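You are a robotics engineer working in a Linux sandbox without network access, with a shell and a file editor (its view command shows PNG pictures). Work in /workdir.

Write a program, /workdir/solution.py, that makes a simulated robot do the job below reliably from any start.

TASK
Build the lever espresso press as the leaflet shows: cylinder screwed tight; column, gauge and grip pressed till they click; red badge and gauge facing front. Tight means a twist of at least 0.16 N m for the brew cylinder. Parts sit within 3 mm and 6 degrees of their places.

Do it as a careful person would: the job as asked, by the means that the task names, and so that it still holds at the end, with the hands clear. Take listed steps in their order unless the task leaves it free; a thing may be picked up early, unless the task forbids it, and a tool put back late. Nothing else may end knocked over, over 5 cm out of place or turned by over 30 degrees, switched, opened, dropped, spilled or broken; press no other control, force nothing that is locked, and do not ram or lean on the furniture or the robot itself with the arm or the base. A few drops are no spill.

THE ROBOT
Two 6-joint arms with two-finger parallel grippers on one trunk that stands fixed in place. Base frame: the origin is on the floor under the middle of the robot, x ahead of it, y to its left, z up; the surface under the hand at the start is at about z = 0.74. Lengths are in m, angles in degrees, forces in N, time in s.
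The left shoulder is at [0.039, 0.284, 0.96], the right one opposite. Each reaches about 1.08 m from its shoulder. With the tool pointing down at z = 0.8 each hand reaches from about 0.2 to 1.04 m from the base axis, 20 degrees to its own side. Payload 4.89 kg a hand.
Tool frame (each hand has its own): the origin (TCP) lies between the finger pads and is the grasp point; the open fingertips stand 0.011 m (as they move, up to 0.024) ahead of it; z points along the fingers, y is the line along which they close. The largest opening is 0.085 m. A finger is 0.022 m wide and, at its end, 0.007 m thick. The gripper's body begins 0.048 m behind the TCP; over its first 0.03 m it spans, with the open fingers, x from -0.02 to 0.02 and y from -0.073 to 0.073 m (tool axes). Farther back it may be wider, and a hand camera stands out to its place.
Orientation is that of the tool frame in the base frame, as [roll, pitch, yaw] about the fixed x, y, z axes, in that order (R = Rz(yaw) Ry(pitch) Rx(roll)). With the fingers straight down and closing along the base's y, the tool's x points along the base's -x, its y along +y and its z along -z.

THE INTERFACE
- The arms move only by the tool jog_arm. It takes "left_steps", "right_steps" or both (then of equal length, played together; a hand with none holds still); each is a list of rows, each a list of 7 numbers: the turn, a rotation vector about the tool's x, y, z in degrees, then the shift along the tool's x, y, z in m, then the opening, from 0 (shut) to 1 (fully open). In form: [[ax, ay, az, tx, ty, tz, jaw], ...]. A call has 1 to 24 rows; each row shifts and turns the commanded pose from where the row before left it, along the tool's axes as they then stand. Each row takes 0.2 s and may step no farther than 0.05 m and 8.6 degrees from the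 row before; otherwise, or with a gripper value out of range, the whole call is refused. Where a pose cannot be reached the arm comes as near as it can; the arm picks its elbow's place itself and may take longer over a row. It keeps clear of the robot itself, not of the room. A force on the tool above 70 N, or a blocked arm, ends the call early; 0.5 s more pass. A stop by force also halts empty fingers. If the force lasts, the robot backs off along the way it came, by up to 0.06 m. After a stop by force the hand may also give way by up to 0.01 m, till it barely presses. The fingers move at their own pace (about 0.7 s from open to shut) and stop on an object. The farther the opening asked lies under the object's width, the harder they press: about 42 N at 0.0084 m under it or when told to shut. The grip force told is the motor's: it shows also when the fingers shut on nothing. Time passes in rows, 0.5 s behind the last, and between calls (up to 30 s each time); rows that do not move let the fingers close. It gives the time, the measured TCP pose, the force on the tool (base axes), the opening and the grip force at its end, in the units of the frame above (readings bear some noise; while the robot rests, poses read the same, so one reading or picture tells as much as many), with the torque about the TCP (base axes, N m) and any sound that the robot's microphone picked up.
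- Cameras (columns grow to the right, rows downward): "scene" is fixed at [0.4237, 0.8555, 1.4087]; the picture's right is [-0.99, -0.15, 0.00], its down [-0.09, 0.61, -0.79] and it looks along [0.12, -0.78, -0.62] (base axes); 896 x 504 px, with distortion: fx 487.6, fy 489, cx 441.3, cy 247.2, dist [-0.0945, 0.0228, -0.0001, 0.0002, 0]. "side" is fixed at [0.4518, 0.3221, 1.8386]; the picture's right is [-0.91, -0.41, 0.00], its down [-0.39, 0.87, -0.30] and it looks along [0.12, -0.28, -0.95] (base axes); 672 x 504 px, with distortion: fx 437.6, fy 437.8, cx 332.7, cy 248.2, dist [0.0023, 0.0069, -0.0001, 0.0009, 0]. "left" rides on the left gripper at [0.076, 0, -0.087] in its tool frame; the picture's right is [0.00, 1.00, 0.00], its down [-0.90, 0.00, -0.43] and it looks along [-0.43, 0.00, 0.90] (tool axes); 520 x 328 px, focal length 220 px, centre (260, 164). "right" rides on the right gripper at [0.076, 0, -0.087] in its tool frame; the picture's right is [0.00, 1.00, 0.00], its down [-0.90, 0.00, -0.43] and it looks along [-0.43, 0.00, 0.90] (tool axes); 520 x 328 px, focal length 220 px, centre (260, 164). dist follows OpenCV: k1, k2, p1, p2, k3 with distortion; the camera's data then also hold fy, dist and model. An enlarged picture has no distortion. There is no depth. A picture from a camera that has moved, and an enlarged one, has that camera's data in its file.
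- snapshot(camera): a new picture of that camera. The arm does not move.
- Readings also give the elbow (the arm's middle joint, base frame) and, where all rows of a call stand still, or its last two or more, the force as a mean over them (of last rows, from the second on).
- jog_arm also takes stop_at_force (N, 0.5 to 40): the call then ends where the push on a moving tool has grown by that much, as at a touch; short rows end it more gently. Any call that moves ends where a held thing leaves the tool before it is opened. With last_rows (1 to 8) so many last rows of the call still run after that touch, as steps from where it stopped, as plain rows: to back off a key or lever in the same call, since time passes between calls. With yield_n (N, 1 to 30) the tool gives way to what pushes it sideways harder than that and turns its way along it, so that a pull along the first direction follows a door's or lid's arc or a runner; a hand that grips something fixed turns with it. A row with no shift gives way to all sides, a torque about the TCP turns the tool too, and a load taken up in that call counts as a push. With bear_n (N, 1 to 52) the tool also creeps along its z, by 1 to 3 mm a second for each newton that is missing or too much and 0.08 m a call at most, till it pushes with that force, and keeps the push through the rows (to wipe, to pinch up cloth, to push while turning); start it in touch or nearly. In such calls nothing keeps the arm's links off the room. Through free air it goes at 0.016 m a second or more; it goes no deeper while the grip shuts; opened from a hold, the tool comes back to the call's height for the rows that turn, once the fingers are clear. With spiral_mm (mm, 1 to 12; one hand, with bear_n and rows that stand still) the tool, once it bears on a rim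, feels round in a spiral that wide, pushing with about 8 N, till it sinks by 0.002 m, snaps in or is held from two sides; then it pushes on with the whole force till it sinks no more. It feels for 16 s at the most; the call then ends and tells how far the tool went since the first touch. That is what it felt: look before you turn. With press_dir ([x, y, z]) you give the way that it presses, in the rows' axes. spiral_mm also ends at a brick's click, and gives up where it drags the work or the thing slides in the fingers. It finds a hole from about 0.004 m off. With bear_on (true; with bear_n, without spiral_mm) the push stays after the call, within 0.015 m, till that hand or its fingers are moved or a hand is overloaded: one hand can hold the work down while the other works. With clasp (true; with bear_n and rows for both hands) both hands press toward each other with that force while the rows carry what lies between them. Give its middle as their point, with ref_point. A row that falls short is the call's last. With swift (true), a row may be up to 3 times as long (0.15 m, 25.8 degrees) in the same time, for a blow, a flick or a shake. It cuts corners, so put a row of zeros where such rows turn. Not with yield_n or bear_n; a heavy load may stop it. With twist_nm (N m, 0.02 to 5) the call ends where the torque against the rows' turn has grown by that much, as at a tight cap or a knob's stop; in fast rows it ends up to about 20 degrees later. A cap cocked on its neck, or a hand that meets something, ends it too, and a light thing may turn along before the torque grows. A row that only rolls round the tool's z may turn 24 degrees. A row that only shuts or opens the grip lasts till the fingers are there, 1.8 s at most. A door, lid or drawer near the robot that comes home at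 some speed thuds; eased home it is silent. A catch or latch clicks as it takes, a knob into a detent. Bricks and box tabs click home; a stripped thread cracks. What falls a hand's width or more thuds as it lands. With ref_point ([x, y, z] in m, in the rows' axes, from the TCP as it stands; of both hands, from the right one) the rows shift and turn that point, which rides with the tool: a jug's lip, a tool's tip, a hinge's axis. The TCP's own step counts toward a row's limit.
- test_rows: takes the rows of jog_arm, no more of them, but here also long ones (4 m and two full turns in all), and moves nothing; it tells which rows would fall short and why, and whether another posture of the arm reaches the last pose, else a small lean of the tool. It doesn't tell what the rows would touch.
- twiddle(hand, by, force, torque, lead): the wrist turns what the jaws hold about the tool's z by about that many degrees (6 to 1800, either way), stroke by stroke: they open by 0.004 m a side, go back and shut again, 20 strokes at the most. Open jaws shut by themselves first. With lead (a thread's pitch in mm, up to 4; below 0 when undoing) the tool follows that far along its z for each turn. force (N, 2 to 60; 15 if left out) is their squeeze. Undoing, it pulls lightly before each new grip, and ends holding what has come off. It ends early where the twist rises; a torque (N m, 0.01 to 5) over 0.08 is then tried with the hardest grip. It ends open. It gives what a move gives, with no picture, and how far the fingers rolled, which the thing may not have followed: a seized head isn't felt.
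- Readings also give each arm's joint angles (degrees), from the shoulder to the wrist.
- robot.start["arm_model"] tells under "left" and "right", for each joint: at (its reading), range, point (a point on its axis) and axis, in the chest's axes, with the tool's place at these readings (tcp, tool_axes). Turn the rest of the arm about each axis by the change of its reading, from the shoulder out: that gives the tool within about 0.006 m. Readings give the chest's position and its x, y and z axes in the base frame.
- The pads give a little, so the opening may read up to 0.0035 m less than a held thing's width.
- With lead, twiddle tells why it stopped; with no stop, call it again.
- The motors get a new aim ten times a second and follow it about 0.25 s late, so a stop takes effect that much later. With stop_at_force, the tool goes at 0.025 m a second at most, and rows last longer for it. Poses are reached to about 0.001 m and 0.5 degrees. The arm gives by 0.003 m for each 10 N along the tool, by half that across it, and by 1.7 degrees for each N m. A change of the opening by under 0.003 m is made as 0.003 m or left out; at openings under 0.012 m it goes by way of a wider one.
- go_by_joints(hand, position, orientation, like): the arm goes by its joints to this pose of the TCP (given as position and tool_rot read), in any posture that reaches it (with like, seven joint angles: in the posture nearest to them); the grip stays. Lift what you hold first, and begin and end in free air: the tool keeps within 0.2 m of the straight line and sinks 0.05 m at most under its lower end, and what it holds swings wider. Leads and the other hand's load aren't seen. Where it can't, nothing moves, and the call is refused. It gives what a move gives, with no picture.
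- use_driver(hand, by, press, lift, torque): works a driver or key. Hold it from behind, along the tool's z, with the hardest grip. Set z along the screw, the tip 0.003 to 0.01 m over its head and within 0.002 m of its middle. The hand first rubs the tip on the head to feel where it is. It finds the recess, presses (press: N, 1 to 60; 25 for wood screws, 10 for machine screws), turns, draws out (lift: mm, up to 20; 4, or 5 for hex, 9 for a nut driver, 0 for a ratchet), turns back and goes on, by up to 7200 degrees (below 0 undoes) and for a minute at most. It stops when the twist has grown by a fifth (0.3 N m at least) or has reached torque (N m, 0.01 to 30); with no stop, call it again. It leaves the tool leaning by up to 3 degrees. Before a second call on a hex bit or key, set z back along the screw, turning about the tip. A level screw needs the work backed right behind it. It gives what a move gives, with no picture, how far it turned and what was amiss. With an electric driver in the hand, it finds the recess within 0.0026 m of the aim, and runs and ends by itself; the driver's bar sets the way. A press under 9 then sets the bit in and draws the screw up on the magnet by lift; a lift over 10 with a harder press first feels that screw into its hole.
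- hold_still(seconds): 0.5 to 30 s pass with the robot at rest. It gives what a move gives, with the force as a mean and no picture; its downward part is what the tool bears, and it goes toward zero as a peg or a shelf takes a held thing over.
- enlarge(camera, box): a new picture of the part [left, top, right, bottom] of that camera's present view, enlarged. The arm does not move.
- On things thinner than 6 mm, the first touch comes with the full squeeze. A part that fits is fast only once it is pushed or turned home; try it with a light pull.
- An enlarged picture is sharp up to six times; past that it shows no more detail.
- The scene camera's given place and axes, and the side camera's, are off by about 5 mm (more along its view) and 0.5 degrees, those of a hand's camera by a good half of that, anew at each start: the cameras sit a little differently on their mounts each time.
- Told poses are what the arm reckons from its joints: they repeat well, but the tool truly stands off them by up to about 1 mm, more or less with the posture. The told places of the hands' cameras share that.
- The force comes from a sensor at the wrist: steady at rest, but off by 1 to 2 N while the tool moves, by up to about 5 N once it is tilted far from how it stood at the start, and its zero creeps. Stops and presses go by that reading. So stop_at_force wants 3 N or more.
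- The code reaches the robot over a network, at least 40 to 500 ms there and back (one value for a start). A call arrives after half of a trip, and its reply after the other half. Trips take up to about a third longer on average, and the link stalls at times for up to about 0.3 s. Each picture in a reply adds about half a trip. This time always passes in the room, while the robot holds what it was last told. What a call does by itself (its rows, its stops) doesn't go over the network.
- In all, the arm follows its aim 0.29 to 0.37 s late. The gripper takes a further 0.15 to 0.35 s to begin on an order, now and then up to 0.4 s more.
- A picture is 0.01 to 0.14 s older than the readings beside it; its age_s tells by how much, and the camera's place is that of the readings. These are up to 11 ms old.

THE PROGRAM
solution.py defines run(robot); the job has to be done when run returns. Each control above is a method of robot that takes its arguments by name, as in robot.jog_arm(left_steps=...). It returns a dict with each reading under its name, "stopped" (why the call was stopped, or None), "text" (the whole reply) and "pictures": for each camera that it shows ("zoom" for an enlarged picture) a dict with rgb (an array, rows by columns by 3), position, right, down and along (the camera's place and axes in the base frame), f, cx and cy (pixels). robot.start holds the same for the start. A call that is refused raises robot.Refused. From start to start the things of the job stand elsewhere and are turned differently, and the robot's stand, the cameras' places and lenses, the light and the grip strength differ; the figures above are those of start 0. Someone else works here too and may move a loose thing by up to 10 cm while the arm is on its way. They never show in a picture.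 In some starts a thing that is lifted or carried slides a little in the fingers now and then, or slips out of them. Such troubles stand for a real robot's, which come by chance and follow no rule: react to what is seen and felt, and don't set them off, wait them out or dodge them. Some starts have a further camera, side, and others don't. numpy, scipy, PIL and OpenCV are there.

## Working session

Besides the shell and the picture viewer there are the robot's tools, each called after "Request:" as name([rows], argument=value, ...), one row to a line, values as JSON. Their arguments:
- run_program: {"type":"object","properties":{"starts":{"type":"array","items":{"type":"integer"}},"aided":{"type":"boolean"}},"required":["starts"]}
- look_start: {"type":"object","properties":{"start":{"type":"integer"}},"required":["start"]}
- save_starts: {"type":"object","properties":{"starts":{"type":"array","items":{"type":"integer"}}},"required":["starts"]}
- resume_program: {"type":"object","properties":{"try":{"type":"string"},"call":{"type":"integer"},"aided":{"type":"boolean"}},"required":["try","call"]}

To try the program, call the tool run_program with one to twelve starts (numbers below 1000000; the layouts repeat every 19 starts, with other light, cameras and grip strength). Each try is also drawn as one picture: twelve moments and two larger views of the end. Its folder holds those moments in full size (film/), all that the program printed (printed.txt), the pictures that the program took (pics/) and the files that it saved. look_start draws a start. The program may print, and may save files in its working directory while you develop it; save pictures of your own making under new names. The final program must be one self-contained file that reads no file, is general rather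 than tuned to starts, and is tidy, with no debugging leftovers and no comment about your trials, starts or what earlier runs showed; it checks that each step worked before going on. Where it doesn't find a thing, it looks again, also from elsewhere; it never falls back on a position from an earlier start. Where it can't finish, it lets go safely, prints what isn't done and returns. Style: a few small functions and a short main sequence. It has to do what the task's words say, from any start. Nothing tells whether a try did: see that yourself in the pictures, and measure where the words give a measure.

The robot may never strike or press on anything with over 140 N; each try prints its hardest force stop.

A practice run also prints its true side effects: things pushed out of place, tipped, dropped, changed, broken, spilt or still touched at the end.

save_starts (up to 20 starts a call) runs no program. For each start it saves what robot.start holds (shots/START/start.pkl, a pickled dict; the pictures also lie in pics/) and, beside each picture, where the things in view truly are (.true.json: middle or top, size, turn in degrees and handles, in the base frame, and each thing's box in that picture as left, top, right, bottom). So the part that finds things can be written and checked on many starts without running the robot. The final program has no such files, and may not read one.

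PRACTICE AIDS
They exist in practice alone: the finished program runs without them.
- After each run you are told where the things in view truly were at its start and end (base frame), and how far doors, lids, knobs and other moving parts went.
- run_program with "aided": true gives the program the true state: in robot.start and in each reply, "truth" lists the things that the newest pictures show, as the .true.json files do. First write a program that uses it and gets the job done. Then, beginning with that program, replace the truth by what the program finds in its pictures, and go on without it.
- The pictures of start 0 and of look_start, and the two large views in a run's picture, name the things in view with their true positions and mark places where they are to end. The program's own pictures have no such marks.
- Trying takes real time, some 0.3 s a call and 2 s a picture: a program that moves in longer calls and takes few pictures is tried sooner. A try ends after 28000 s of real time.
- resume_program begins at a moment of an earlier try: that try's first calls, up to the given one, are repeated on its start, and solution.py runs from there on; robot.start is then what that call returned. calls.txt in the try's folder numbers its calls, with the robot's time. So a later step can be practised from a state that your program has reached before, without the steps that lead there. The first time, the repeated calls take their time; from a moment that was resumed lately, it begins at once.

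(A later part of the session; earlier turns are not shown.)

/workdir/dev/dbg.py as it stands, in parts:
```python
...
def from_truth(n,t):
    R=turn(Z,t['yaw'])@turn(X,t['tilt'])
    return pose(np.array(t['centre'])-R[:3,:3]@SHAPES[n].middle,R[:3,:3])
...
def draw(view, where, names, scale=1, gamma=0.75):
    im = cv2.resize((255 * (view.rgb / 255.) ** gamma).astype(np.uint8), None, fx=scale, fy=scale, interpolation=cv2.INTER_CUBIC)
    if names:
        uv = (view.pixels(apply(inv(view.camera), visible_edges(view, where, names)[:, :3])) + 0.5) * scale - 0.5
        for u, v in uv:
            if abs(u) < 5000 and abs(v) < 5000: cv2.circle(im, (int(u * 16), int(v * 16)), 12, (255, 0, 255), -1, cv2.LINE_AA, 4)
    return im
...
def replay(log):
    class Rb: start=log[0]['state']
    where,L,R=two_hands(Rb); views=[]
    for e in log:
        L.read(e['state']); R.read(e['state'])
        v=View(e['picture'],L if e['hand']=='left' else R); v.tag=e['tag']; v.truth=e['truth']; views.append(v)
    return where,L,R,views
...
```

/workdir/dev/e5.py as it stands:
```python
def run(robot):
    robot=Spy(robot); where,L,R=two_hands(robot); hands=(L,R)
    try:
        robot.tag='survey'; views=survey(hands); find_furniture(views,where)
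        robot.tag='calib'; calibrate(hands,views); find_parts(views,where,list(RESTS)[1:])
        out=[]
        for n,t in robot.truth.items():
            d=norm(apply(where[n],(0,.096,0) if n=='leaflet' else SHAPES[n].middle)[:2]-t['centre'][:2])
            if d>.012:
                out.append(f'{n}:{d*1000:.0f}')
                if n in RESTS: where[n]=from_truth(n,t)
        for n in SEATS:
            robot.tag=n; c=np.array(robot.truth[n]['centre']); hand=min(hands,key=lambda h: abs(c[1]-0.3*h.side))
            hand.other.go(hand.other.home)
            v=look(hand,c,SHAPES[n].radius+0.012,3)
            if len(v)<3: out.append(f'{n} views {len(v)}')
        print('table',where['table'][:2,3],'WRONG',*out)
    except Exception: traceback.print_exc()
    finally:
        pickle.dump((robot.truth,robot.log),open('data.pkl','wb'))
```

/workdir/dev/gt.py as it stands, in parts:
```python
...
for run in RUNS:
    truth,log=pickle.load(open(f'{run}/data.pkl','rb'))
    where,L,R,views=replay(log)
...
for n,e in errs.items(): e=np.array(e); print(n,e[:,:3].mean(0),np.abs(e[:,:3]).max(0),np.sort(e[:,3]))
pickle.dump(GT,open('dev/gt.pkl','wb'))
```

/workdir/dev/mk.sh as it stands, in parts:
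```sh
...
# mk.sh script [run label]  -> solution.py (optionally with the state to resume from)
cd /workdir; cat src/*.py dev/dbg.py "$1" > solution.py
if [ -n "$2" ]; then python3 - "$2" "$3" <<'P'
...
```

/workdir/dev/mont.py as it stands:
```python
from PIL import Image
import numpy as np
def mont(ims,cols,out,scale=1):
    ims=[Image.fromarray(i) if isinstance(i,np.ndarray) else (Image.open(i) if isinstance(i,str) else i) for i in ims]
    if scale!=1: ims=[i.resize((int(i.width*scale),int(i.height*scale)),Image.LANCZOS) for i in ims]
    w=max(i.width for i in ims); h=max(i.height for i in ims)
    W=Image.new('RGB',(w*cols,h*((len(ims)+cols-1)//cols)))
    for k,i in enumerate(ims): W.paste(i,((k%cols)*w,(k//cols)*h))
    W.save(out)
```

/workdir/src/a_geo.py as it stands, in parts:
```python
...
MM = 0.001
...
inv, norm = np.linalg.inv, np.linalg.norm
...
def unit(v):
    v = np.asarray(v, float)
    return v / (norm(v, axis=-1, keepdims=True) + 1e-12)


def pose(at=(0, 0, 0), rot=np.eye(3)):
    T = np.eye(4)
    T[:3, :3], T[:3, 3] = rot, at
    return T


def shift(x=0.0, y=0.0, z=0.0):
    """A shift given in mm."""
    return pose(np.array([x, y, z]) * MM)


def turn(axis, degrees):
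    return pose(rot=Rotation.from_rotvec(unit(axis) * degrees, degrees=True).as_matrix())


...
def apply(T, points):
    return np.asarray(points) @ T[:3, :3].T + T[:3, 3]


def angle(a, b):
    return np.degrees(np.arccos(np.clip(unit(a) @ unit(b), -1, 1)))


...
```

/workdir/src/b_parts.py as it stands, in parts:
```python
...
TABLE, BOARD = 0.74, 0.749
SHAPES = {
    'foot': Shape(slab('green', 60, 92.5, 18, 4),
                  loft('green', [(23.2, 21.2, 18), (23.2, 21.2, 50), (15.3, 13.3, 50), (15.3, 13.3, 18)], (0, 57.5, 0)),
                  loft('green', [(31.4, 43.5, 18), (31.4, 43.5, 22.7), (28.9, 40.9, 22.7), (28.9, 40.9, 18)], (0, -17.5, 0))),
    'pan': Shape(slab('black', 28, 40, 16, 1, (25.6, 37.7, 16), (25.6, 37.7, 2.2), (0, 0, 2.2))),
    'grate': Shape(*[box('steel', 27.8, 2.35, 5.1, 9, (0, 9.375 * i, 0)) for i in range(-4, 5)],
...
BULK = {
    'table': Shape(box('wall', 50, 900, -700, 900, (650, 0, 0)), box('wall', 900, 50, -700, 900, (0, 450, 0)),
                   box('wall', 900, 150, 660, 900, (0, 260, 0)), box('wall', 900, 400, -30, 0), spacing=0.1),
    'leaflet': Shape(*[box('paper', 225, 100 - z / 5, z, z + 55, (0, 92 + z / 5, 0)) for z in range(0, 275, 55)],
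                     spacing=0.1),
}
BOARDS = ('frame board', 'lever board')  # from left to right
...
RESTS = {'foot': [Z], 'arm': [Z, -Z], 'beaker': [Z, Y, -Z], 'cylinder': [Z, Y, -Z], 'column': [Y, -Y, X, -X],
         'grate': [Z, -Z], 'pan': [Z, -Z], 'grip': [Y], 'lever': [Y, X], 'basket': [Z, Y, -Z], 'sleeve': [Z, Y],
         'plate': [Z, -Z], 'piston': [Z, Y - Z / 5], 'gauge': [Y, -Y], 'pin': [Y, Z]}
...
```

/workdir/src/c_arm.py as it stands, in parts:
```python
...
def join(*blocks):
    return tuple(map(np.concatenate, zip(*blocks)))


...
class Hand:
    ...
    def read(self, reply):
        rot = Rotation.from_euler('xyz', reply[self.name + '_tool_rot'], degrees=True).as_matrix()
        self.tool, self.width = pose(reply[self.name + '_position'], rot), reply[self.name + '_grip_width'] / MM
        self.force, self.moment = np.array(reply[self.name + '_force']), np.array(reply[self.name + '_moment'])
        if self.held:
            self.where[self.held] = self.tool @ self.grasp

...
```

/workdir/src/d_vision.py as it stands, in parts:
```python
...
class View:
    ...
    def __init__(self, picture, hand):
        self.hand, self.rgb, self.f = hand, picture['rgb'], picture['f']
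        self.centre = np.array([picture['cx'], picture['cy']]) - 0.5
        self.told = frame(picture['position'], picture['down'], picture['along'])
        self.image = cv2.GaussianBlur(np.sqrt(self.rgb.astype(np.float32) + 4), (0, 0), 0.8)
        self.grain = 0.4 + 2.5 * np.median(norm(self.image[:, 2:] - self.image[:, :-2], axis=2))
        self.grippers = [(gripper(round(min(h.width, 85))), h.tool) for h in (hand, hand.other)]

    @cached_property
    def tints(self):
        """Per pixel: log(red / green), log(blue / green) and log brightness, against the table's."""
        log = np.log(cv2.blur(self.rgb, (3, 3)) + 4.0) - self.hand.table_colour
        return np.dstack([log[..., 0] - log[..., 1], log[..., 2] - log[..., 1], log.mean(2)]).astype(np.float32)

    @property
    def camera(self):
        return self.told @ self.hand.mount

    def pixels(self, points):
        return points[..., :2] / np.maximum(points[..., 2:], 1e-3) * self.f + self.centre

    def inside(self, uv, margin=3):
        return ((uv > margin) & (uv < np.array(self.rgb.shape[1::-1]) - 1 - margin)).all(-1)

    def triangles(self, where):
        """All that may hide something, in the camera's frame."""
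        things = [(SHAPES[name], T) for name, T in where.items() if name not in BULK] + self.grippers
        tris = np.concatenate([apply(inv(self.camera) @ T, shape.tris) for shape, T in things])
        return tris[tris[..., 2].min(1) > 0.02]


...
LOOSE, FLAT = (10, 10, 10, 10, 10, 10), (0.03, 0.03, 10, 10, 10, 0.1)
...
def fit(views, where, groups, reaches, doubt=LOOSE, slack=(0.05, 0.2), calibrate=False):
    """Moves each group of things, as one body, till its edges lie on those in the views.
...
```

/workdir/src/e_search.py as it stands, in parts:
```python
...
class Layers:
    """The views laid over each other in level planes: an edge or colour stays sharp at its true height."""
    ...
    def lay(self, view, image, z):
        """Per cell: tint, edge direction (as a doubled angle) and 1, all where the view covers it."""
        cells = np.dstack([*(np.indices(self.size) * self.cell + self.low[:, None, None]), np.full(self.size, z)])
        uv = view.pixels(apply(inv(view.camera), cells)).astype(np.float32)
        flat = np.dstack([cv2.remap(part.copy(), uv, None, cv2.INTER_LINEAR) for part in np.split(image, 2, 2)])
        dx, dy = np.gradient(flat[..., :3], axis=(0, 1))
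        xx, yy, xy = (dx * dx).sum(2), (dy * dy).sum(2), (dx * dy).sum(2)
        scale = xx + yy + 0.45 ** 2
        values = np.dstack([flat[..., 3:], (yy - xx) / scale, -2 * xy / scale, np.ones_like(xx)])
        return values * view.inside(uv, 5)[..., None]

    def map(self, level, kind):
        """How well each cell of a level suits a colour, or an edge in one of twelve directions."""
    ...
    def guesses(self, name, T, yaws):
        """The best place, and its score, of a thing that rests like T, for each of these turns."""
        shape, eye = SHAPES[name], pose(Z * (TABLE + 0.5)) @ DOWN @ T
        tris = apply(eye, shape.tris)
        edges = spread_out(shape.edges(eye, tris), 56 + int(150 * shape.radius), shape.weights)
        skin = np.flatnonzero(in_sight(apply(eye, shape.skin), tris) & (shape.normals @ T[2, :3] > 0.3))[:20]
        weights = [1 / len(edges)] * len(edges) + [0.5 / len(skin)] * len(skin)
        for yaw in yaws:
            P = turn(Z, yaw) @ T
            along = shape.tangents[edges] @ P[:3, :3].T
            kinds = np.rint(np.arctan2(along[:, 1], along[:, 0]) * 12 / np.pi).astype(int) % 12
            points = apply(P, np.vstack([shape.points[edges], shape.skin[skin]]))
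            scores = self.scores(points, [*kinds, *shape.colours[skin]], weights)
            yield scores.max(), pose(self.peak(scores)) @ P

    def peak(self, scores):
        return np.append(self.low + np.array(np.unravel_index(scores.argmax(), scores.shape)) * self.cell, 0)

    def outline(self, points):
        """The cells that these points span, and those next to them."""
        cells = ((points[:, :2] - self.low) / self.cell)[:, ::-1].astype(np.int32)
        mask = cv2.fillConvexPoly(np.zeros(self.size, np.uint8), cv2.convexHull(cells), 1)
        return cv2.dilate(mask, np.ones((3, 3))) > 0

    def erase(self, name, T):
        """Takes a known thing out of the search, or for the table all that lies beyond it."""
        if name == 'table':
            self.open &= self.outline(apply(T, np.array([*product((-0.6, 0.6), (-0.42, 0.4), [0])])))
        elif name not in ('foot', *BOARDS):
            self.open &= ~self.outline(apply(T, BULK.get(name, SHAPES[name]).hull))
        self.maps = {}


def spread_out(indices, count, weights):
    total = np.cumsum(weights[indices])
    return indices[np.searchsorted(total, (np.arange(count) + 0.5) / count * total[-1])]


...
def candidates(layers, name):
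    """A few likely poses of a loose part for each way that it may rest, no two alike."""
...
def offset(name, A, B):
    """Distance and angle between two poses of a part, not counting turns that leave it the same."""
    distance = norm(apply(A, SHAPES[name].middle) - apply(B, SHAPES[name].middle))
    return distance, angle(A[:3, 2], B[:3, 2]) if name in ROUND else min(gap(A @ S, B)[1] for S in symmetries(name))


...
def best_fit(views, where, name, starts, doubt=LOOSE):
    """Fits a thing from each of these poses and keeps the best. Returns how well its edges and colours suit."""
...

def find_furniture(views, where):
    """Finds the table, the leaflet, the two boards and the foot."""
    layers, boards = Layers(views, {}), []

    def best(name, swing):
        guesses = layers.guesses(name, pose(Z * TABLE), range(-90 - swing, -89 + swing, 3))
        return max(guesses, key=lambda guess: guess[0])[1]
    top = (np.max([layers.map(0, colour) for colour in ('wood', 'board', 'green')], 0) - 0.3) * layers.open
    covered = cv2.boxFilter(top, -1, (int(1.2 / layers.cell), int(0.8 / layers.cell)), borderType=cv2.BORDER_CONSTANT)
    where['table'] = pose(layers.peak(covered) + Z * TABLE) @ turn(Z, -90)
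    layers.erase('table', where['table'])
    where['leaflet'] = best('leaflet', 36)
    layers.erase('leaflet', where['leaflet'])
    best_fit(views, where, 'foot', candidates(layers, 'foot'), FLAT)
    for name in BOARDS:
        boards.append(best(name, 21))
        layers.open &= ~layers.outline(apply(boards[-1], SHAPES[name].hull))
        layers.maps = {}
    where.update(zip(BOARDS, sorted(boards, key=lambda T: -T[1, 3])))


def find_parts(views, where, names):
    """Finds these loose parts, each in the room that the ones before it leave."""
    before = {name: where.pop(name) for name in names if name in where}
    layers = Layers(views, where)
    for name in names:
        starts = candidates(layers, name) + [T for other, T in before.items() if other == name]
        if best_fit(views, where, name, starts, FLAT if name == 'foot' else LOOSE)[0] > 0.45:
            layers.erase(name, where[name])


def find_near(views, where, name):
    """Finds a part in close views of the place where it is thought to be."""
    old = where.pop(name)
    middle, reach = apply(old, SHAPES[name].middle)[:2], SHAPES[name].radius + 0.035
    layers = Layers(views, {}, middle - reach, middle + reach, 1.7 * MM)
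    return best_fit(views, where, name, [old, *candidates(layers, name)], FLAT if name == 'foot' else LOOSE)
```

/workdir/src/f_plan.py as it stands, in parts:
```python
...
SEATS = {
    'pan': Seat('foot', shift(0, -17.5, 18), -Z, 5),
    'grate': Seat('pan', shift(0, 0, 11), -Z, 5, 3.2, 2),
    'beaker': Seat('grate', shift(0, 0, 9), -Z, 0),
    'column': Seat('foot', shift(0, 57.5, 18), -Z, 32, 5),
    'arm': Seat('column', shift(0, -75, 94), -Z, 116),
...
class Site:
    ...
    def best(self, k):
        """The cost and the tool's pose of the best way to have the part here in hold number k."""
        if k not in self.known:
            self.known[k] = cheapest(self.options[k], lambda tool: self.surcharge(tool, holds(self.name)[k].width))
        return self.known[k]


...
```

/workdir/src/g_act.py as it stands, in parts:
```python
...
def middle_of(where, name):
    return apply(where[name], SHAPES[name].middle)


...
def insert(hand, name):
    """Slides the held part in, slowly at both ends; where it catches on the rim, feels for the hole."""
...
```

```bash
cd /workdir
cat > dev/lib.py <<'E'
import sys,glob,os
sys.path.insert(0,'dev')
from mont import mont
exec(''.join(open(f).read() for f in sorted(glob.glob('src/*.py')))+open('dev/dbg.py').read())
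np.set_printoptions(suppress=True,precision=2,linewidth=180)
def raw(run):
    truth,log=pickle.load(open(f'{run}/data.pkl','rb'))
    where,L,R,views=replay(log)
    for h in(L,R): h.table_colour=np.median(np.log(np.vstack([v.rgb.reshape(-1,3)[::50] for v in views if v.hand is h and v.tag=='survey'])+4.),0).astype(np.float32)
    return truth,where,L,R,views
def load(run):
    truth,where,L,R,views=raw(run)
    w,L.mount,R.mount=pickle.load(open('dev/gt.pkl','rb'))[run]; where.update(w)
    return truth,where,L,R,views
num=lambda r:int(r.split('start')[1])
RUNS=sorted([*glob.glob('runs/021_*'),*glob.glob('runs/022_*'),'runs/011_start1'],key=lambda r:num(r)%19)
def ortho(views,z=TABLE,low=(0.1,-0.85),high=(1.3,0.8),cell=0.003):
    size=np.rint(np.subtract(high,low)/cell).astype(int); acc=np.zeros((*size,4))
    cells=np.dstack([*(np.indices(size)*cell+np.array(low)[:,None,None]),np.full(size,z)])
    for v in views:
        uv=v.pixels(apply(inv(v.camera),cells)).astype(np.float32); m=v.inside(uv,5)[...,None]
        acc+=np.dstack([cv2.remap(v.rgb,uv,None,cv2.INTER_LINEAR),np.ones(size)])*m
    return (acc[...,:3]/np.maximum(acc[...,3:],1)).astype(np.uint8)[::-1,::-1]
E
cat > dev/t.py <<'E'
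exec(open('dev/lib.py').read())
ims=[]
for run in ['runs/022_start25','runs/022_start28','runs/021_start13','runs/021_start16','runs/022_start26','runs/022_start27']:
    truth,where,L,R,views=raw(run); ims.append(ortho([v for v in views if v.tag=='survey']))
cv2.imwrite('t.jpg',np.vstack([np.hstack(ims[k:k+2]) for k in (0,2,4)])[...,::-1])
E
python3 dev/t.py
```

```text
(no output)
```

View /workdir/t.jpg

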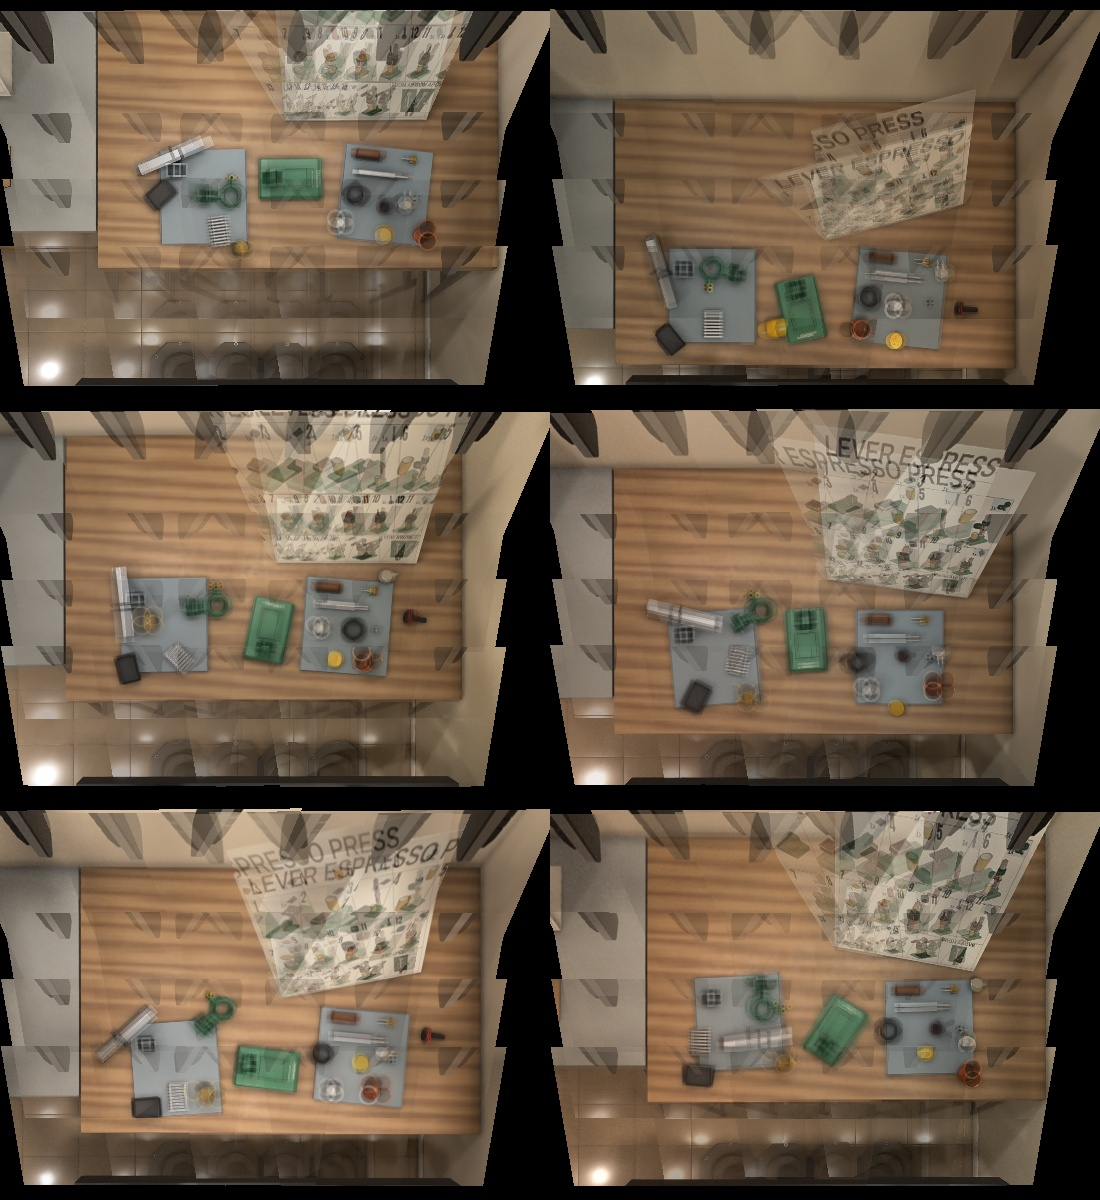

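```bash
cd /workdir && python3 - <<'E'
import re
p='src/e_search.py'; s=open(p).read()
old=s[s.index('def find_furniture'):s.index('def find_parts')]
new='''def find_outline(layers, corners, wood, yaws):
    """The pose of an outline (mm) on the table's level that has bare wood inside (wood = 1) or outside (-1)."""
    guesses = []
    for P in (turn(Z, yaw) @ pose(Z * TABLE) for yaw in yaws):
        points, kinds, weights = [], [], []
        ends = apply(P, np.pad(corners, ((0, 0), (0, 1))) * MM)
        for a, b in zip(ends, ends[1:]):
            inward = np.cross(Z, unit(b - a)) * 0.012
            for point in np.linspace(a, b, int(norm(b - a) / 0.015)):
                points += [point, point + inward, point - inward]
                kinds += [edge_kinds(b - a), 'wood', 'wood']
                weights += [1, wood, -wood]
        scores = layers.scores(np.array(points), kinds, weights)
        guesses.append((scores.max(), pose(layers.peak(scores)) @ P))
    return max(guesses, key=lambda guess: guess[0])[1]


def find_furniture(views, where):
    """Finds the table, the two boards, the leaflet and the foot."""
    layers, boards = Layers(views, {}), []
    where['table'] = find_outline(layers, [(-600, 0), (-600, -400), (600, -400), (600, 0)], 1, [-90])
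    layers.erase('table', where['table'])
    whole = layers.open.copy()
    for name in BOARDS:
        boards.append(max(layers.guesses(name, pose(Z * TABLE), range(-111, -68, 3)), key=lambda guess: guess[0])[1])
        layers.restrict(~layers.outline(apply(boards[-1], SHAPES[name].hull)))
    where['leaflet'] = find_outline(layers, [(-210, 45), (-210, 0), (210, 0), (210, 45)], -1, range(-126, -53, 3))
    layers.open = whole
    layers.erase('leaflet', where['leaflet'])
    best_fit(views, where, 'foot', candidates(layers, 'foot'), FLAT)
    where.update(zip(BOARDS, sorted(boards, key=lambda T: -T[1, 3])))


'''
s=s.replace(old,new)
s=s.replace('''            along = shape.tangents[edges] @ P[:3, :3].T
            kinds = np.rint(np.arctan2(along[:, 1], along[:, 0]) * 12 / np.pi).astype(int) % 12
''','''            kinds = edge_kinds(shape.tangents[edges] @ P[:3, :3].T)
''')
old=s[s.index('    def erase'):s.index('def spread_out')]
new='''    def restrict(self, cells):
        self.open, self.maps = self.open & cells, {}

    def erase(self, name, T):
        """Takes a known thing out of the search, or for the table all that lies beyond it."""
        if name == 'table':
            self.restrict(self.outline(apply(T, np.array([*product((-0.6, 0.6), (-0.42, 0.4), [0])]))))
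        elif name not in ('foot', *BOARDS):
            self.restrict(~self.outline(apply(T, BULK.get(name, SHAPES[name]).hull)))


def edge_kinds(along):
    """The nearest of twelve directions."""
    return np.rint(np.arctan2(along[..., 1], along[..., 0]) * 12 / np.pi).astype(int) % 12


'''
s=s.replace(old,new)
s=s.replace("return values * view.inside(uv, 5)[..., None]","return values * cv2.remap(view.unblocked, uv, None, cv2.INTER_NEAREST)[..., None]")
open(p,'w').write(s)
p='src/d_vision.py'; s=open(p).read()
s=s.replace('''    @property
    def camera(self):''','''    @cached_property
    def unblocked(self):
        """1 for the pixels that lie well off the grippers and the picture's border, else 0."""
        mask = np.ones(self.rgb.shape[:2], np.uint8)
        for corners in self.pixels(self.triangles({})).clip(-5000, 5000).astype(np.int32):
            cv2.fillConvexPoly(mask, corners, 0)
        return cv2.erode(mask, np.ones((13, 13)), borderValue=0)

    @property
    def camera(self):''')
open(p,'w').write(s)
E
cat > dev/t.py <<'E'
exec(open('dev/lib.py').read())
ims=[]
for run in RUNS[int(sys.argv[1])::2]:
    truth,where,L,R,views=raw(run); sv=[v for v in views if v.tag=='survey']; find_furniture(sv,where)
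    print(num(run),where['table'][:2,3].round(3),[round(norm(apply(where[n],(0,.096,0) if n=='leaflet' else SHAPES[n].middle)[:2]-truth[n]['centre'][:2])*1000) for n in('foot',*BOARDS,'leaflet') if n in truth],flush=True)
    im=ortho(sv,cell=.005).copy()
    px=lambda P:np.int32([((.8-p[1])/.005,(1.3-p[0])/.005) for p in P])
    cv2.polylines(im,[px(apply(where['table'],np.array([(-.6,-.4,0),(.6,-.4,0),(.6,.4,0),(-.6,.4,0)]))),px(apply(where['leaflet'],np.array([(-.21,0,0),(.21,0,0)])))],True,(0,255,255))
    ims.append(im)
pickle.dump(ims,open(f't{sys.argv[1]}.pkl','wb'))
E
export OMP_NUM_THREADS=1 OPENBLAS_NUM_THREADS=1; python3 dev/t.py 0 & python3 dev/t.py 1; wait; python3 -c "
import pickle,numpy as np,cv2
a=pickle.load(open('t0.pkl','rb'))+pickle.load(open('t1.pkl','rb')); a.append(a[0]*0)
cv2.imwrite('t.jpg',np.vstack([np.hstack(a[k:k+4]) for k in range(0,20,4)])[...,::-1])"
```

```text
19 [0.85 0.01] [5, 4, 5, 10]
1 [0.89 0.01] [169, 2, 4, 4]
21 [0.89 0.01] [4, 4, 4, 10]
22 [0.75 0.01] [2, 3, 4, 3]
23 [0.84 0.  ] [2, 4, 4, 1]
24 [0.84 0.01] [0, 4, 2, 3]
25 [ 0.89 -0.1 ] [2, 2, 3, 3]
26 [ 0.7  -0.05] [3, 4, 1, 6]
27 [ 0.8  -0.09] [3, 6, 7, 9]
28 [0.59 0.  ] [2, 6, 3, 3]
29 [0.69 0.01] [2, 2, 4, 5]
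11 [0.75 0.01] [2, 5, 5, 5]
12 [0.7  0.01] [1, 5, 3, 2]
13 [0.8  0.01] [5, 4, 4, 5]
14 [0.75 0.  ] [2, 4, 1, 7]
15 [0.74 0.01] [4, 1, 8, 6]
16 [0.7  0.01] [3, 4, 2, 3]
17 [ 0.79 -0.04] [6, 6, 8, 6]
18 [0.89 0.01] [2, 4, 2, 7]
```

View /workdir/t.jpg

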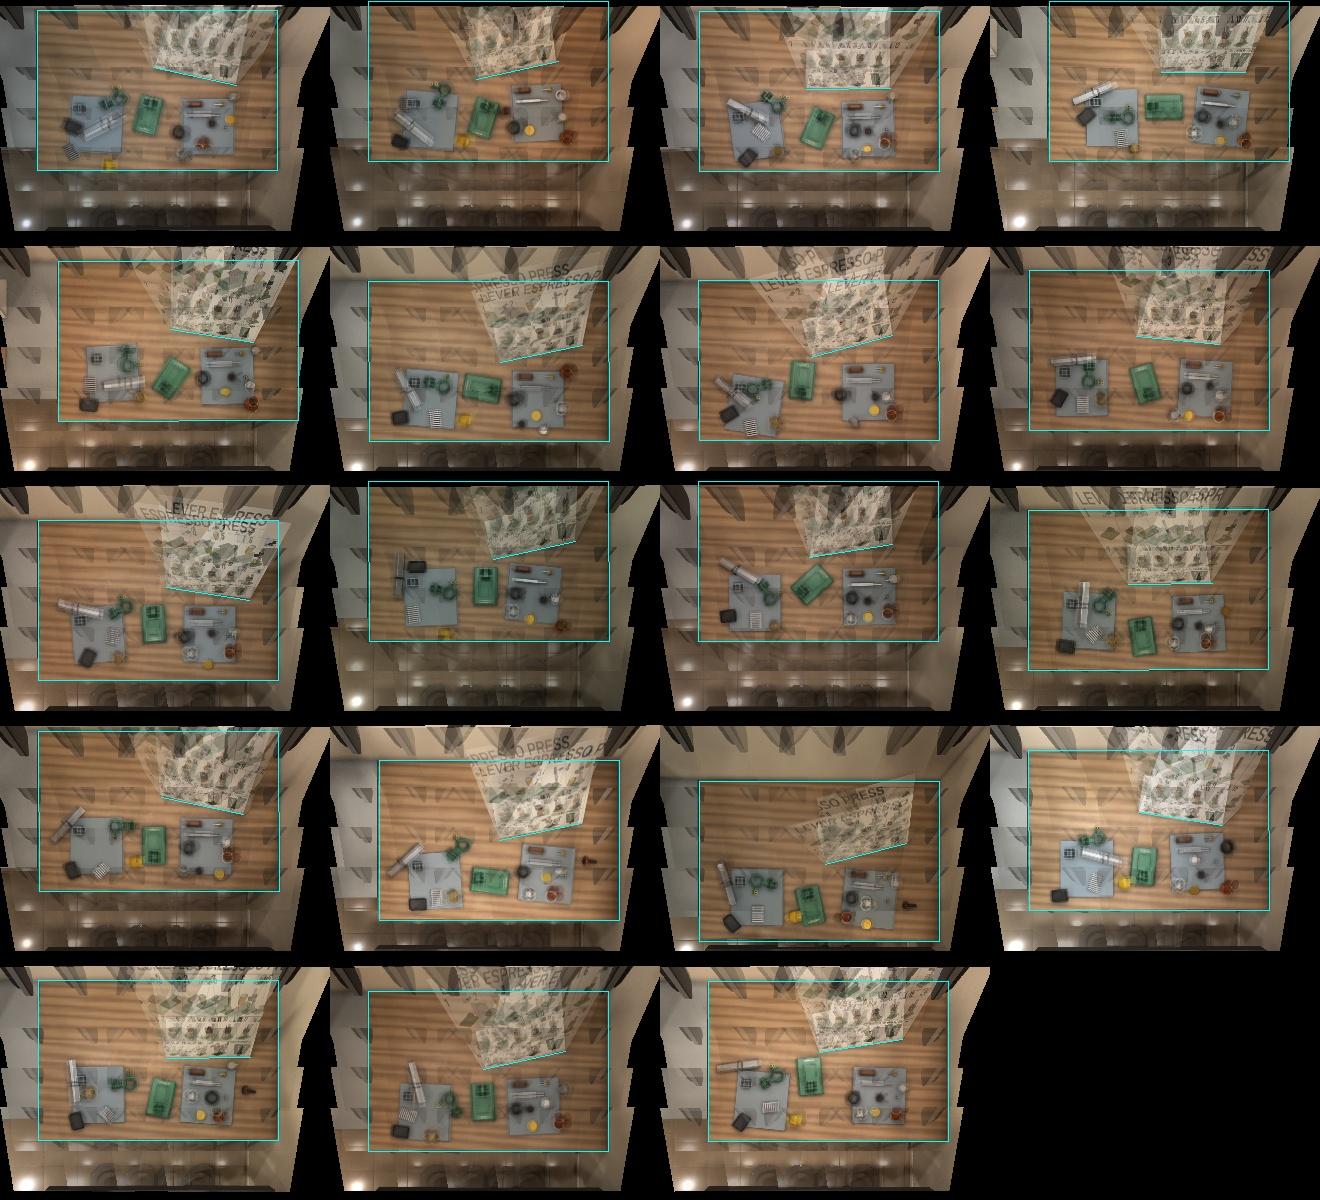

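```bash
cd /workdir && sed -i "s#'runs/011_start1'#'runs/010_start1'#" dev/lib.py && cat > dev/gt.py <<'E'
exec(open('dev/lib.py').read())
GT={}
for run in RUNS[int(sys.argv[1])::2]:
    truth,where,L,R,views=raw(run); sv=[v for v in views if v.tag=='survey']; find_furniture(sv,where)
    fit([v for v in views if v.tag in('foot','calib','survey')],where,[[n] for n in('foot',*BOARDS)],(16,10,6,3,2,1),FLAT,(0.6,4),True)
    for n in SEATS: where[n]=from_truth(n,truth[n])
    out=[]
    for n in SEATS:
        vs=[v for v in views if v.tag==n]; t=truth[n]; best=[]; vs=vs if len(vs)>1 else vs+[v for v in sv if v.inside(v.pixels(apply(inv(v.camera),t['centre'])),20)][:4]
        if t['tilt']==0: Rs=[turn(Z,t['yaw'])]
        elif t['tilt']<45: Rs=[turn(turn(Z,a)[:3,0],t['tilt'])@turn(Z,t['yaw']) for a in range(0,360,45)]
        elif n in('beaker','piston'): Rs=[turn(Z,a)@turn(X,t['tilt']) for a in range(0,360,20)]
        else: Rs=[turn(Z,t['yaw'])@turn(X,t['tilt'])@turn(Z,r) for r in ((0,-20,20) if n in('gauge','column') else (0,))]
        for Rm in Rs:
            where[n]=pose(np.array(t['centre'])-Rm[:3,:3]@SHAPES[n].middle,Rm[:3,:3])
            s=fit(vs,where,[[n]],(6,3,1.5,0.8),(6,6,6,1,1,1))[0][0]
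            best.append((s-norm(middle_of(where,n)-t['centre'])*30-abs(angle(where[n][:3,2],Z)-t['tilt'])*.01,s,where[n]))
        _,s,where[n]=max(best,key=lambda b:b[0])
        e=(middle_of(where,n)-t['centre'])*1000; a=angle(where[n][:3,2],Z)-t['tilt']
        if s<.55 or norm(e)>1.8 or abs(a)>2.5: out.append(f'{n}:{s:.2f} {e.round(1)} {a:.0f}/{t["tilt"]}')
    print(num(run),*out,flush=True)
    GT[run]=(dict(where),L.mount,R.mount)
pickle.dump(GT,open(f't{sys.argv[1]}.pkl','wb'))
E
export OMP_NUM_THREADS=1 OPENBLAS_NUM_THREADS=1; time (python3 dev/gt.py 0 & python3 dev/gt.py 1; wait); python3 -c "
import pickle
pickle.dump(pickle.load(open('t0.pkl','rb'))|pickle.load(open('t1.pkl','rb')),open('dev/gt.pkl','wb'))"
cat > dev/det.py <<'E'
exec(open('dev/lib.py').read())
only=sys.argv[2:]
for run in RUNS[int(sys.argv[1])::2]:
    truth,gt,L,R,views=load(run); t0=time.time()
    sv=[v for v in views if v.tag=='survey']
    where={n:gt[n] for n in('table','leaflet','foot',*BOARDS)}
    find_parts(sv,where,list(RESTS)[1:]); out=[]; t1=time.time()
    for n in list(RESTS)[1:]:
        d,a=offset(n,where[n],gt[n])
        if d>.006 or a>20: out.append(f"{n}({d*1000:.0f},{a:.0f})")
    print(num(run),'survey:',*out,end=' '); out=[]
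    for n in list(RESTS)[1:]:
        vs=[v for v in views if v.tag==n][:2]
        if not vs: continue
        where[n]=where[n] if offset(n,where[n],gt[n])[0]<0.03 else gt[n]@shift(5,5,5)@turn(Z,70); q=find_near(vs,where,n); d,a=offset(n,where[n],gt[n])
        right=max([r[0] for r in DEBUG if offset(n,r[1],gt[n])[1]<20],default=0); wrong=max([r[0] for r in DEBUG if offset(n,r[1],gt[n])[1]>40],default=0)
        if d>.002 or a>5 or q[0]<.55 or right-wrong<.04: out.append(f"{n[:4]}{len(vs)} {q[0]*100:.0f}/{q[1]*100:.0f}{(right-wrong)*100:+.0f}"+(f" BAD({d*1000:.0f},{a:.0f})" if d>.002 or a>5 else ''))
    print('| close:',*out,flush=True)
E
time (python3 dev/det.py 0 >p0.txt & python3 dev/det.py 1 >p1.txt; wait); cat p0.txt p1.txt
```

```text
1 grip:0.86 [ 0.4 -0.  -0.6] -3/90
19
22
21 piston:0.33 [-0.2  0.7 -0.8] 2/82 grip:0.86 [ 0.5  0.6 -0.2] -3/90
24 cylinder:0.77 [ 1.3 -0.2  1.3] 0/0
23
26
25
28 pan:0.61 [ 0.2 -1.9  2.9] 2/0
27
11 piston:0.76 [ 1.5 -1.   0.5] 0/0 grip:0.70 [ 1.1 -0.9  1.3] -1/90
29 lever:0.79 [ 0.2 -0.7 -1.7] -0/90
13
12
15
14
17
16
18
Still running in the background as job /tmp/bash_jobs.1000/4b67f55017fd (pid 4756).
real	3m45.939s
user	6m53.990s
sys	0m3.682s
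```

```bash
cd /workdir && sleep 5; cat /tmp/bash_jobs.1000/4b67f55017fd/rc 2>/dev/null; cat p0.txt p1.txt
```

```text
0
19 survey: lever(2,177) gauge(11,131) | close: gaug2 61/44-201 BAD(14,101)
21 survey: | close: grip1 84/66+8 BAD(3,4)
23 survey: | close:
25 survey: grip(3,175) | close: gaug1 72/50-4 BAD(1,179)
27 survey: grip(2,175) gauge(346,21) | close: gaug1 65/18-198 BAD(8,55)
29 survey: | close:
12 survey: | close: gaug2 65/51+5 BAD(1,6)
14 survey: | close:
16 survey: gauge(18,163) | close: pin1 70/70+36 BAD(2,1)
18 survey: column(6,101) pan(2,177) | close: pan1 75/89-9 BAD(1,176)
1 survey: pan(1,172) | close: grip1 83/60+3 gaug2 63/48+0 BAD(1,7) pin1 70/72+63 BAD(6,7)
22 survey: piston(7,15) pin(6,12) | close:
24 survey: lever(6,180) piston(6,14) gauge(10,65) | close:
26 survey: grate(10,0) grip(2,179) | close: pin1 55/74+17
28 survey: | close:
11 survey: grate(6,180) piston(8,12) | close:
13 survey: piston(832,136) gauge(10,68) | close: gaug2 66/28-201 BAD(13,89)
15 survey: | close: grip2 62/64+2
17 survey: column(6,63) grip(3,173) | close:
```

```bash
cd /workdir && cat > dev/t.py <<'E'
exec(open('dev/lib.py').read())
ims=[]
for run in RUNS:
    if num(run) not in (19,27,13,25,12,22,29,23): continue
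    truth,where,L,R,views=load(run); vs=[v for v in views if v.tag=='gauge']
    print(num(run),truth['gauge']['yaw'],truth['gauge']['tilt'],where['gauge'][2,:3],middle_of(where,'gauge'))
    ims+= [draw(vs[0],where,[])[:,90:430],draw(vs[-1],where,['gauge'])[:,90:430]]
cv2.imwrite('t.jpg',np.vstack([np.hstack(ims[k:k+4]) for k in range(0,16,4)])[...,::-1])
E
python3 dev/t.py
```

```text
19 -142.0 75 [0.37 0.89 0.26] [ 0.81 -0.37  0.75]
22 -138.0 94 [ 0.01  1.   -0.07] [ 0.55 -0.31  0.76]
23 66.0 103 [-0.12  0.97 -0.23] [ 0.81 -0.36  0.76]
25 -93.0 90 [-0.01  1.    0.  ] [ 0.69 -0.41  0.76]
27 -177.0 71 [-0.    0.95  0.33] [ 0.74 -0.49  0.75]
29 -115.0 105 [-0.14  0.96 -0.26] [ 0.36 -0.27  0.76]
12 154.0 90 [0. 1. 0.] [ 0.5  -0.34  0.76]
13 -162.0 84 [0.27 0.96 0.11] [ 0.76 -0.37  0.75]
```

View /workdir/t.jpg

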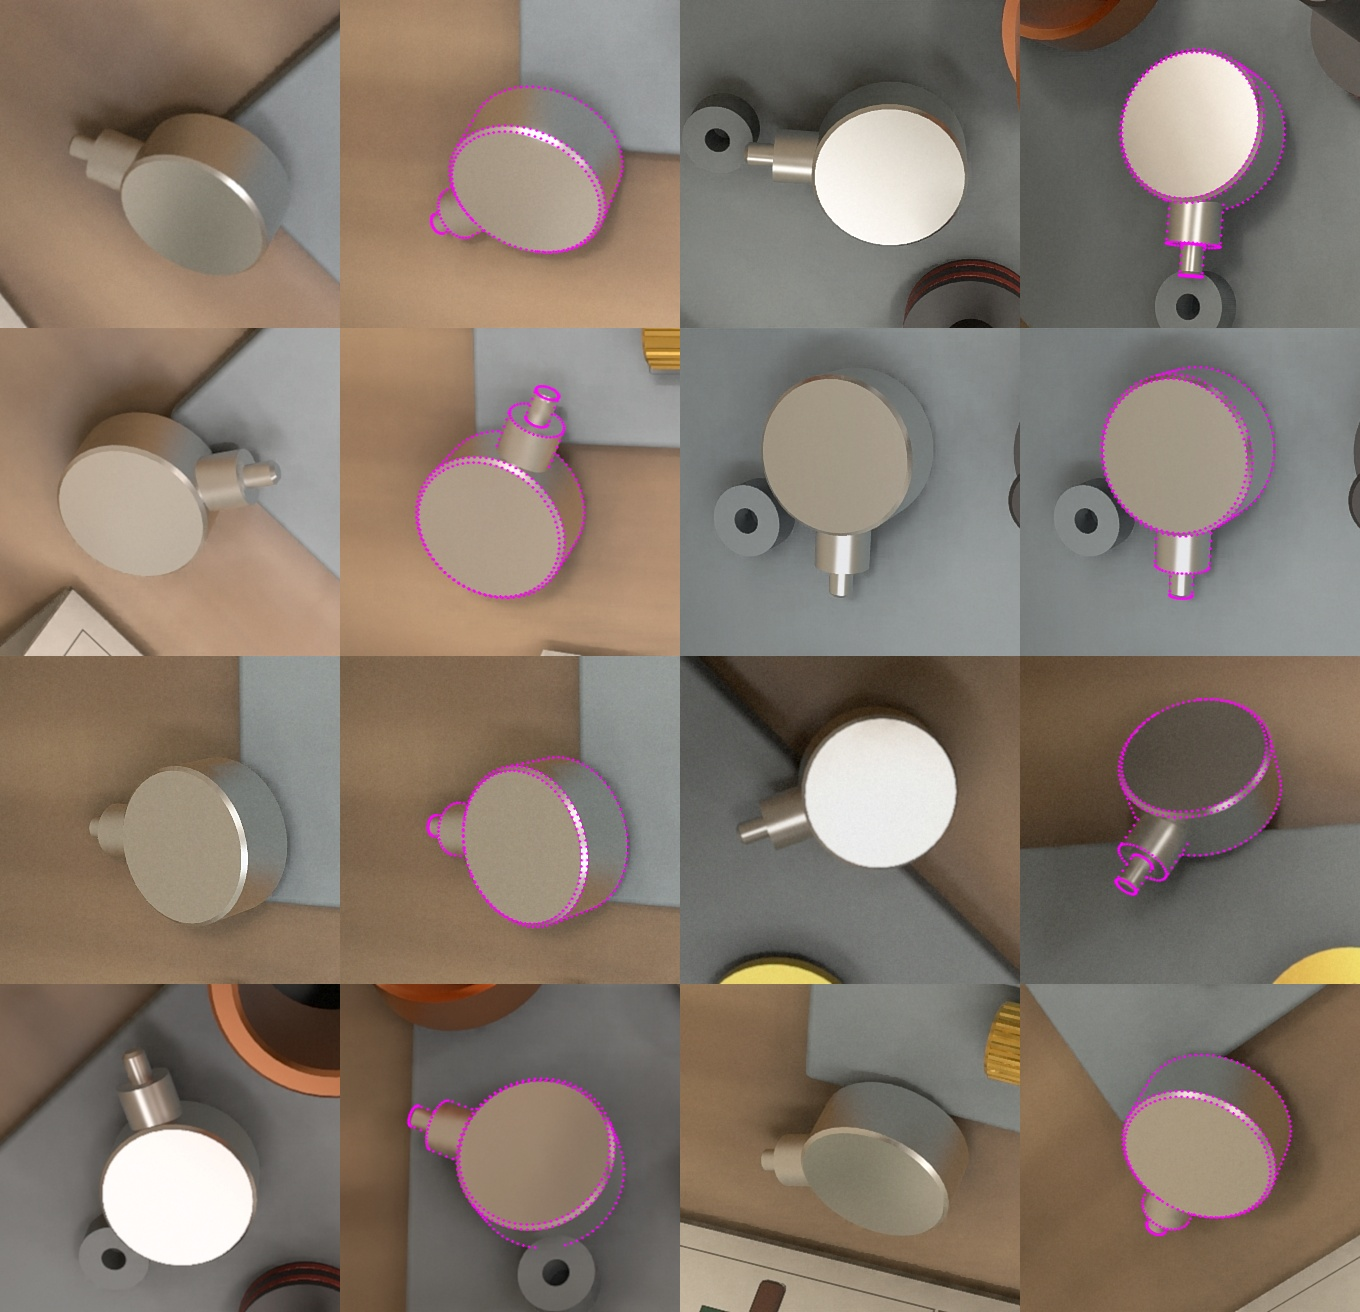

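```bash
cd /workdir && cat > dev/t.py <<'E'
exec(open('dev/lib.py').read())
ims=[]
for k,n in((13,'piston'),(27,'gauge'),(21,'piston'),(19,'gauge')):
    run=[r for r in RUNS if num(r)==k][0]
    truth,gt,L,R,views=load(run); sv=[v for v in views if v.tag=='survey']
    where={m:T for m,T in gt.items() if m!=n}; lay=Layers(sv,where); c=candidates(lay,n)
    print(k,n,truth[n]['tilt'],gt[n][2,:3],[(round(offset(n,T,gt[n])[0]*1000),round(offset(n,T,gt[n])[1])) for T in c])
    best_fit(sv,where,n,c+[gt[n]]); print('  ',[(round(float(r[0]),2),round(float(r[2]),2),round(float(r[3]),2),round(offset(n,r[1],gt[n])[0]*1000)) for r in DEBUG])
    m=middle_of(gt,n); vs=sorted([v for v in sv if v.inside(v.pixels(apply(inv(v.camera),m)),15)],key=lambda v:norm(v.camera[:3,3]-m))[:3]
    row=[]
    for v in (vs*3)[:3]:
        u=v.pixels(apply(inv(v.camera),m)); row.append(cv2.resize(cv2.getRectSubPix(v.rgb,(80,80),tuple(map(float,u))),(240,240),interpolation=cv2.INTER_CUBIC))
    row.append(cv2.resize(draw([v for v in views if v.tag==n][0],gt,[n]),(380,240))); ims.append(np.hstack(row)); print('   views',len(vs))
cv2.imwrite('t.jpg',np.vstack(ims)[...,::-1])
E
python3 dev/t.py
```

```text
13 piston 103 [-0.03  0.97 -0.24] [(841, 112), (830, 102), (847, 120), (850, 131), (833, 86), (1048, 7), (839, 141), (831, 121)]
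   [(1.44, 0.32, 0.58, 840), (1.43, 0.27, 0.6, 839), (1.45, 0.36, 0.27, 842), (1.49, 0.33, 0.27, 844), (1.45, 0.42, 0.27, 846), (1.2, 0.23, 0.17, 1048), (1.59, 0.38, 0.41, 832), (1.38, 0.26, 0.44, 818), (2.39, 0.83, 0.53, 1)]
   views 2
27 gauge 71 [-0.    0.95  0.33] [(346, 23), (355, 74), (339, 139), (352, 46), (355, 167), (339, 162), (347, 180), (352, 173)]
   [(1.66, 0.29, 0.79, 346), (1.59, 0.26, 0.78, 353), (1.6, 0.26, 0.72, 338), (1.64, 0.28, 0.8, 351), (1.48, 0.25, 0.72, 354), (1.54, 0.26, 0.76, 338), (1.56, 0.3, 0.69, 345), (1.57, 0.29, 0.76, 350), (2.08, 0.75, 0.2, 6)]
   views 2
21 piston 82 [-0.02  0.99  0.11] [(434, 73), (432, 75), (425, 83), (439, 69), (1, 18), (16, 91), (13, 80), (670, 172)]
   [(1.7, 0.46, 0.32, 431), (1.77, 0.59, 0.44, 451), (1.53, 0.4, 0.6, 433), (1.51, 0.39, 0.3, 443), (2.15, 0.63, 0.61, 3), (1.5, 0.34, 0.29, 33), (1.44, 0.31, 0.26, 26), (1.46, 0.3, 0.2, 673), (2.4, 0.77, 0.63, 1)]
   views 3
19 gauge 75 [0.37 0.89 0.26] [(6, 29), (12, 61), (16, 170), (13, 127), (15, 166), (11, 155), (15, 158), (10, 164)]
   [(1.65, 0.4, 0.36, 10), (1.63, 0.39, 0.37, 15), (1.64, 0.38, 0.37, 14), (1.65, 0.39, 0.32, 11), (1.55, 0.37, 0.38, 16), (1.61, 0.4, 0.37, 10), (1.56, 0.38, 0.37, 11), (1.55, 0.38, 0.36, 14), (2.01, 0.62, 0.4, 0)]
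   views 3
```

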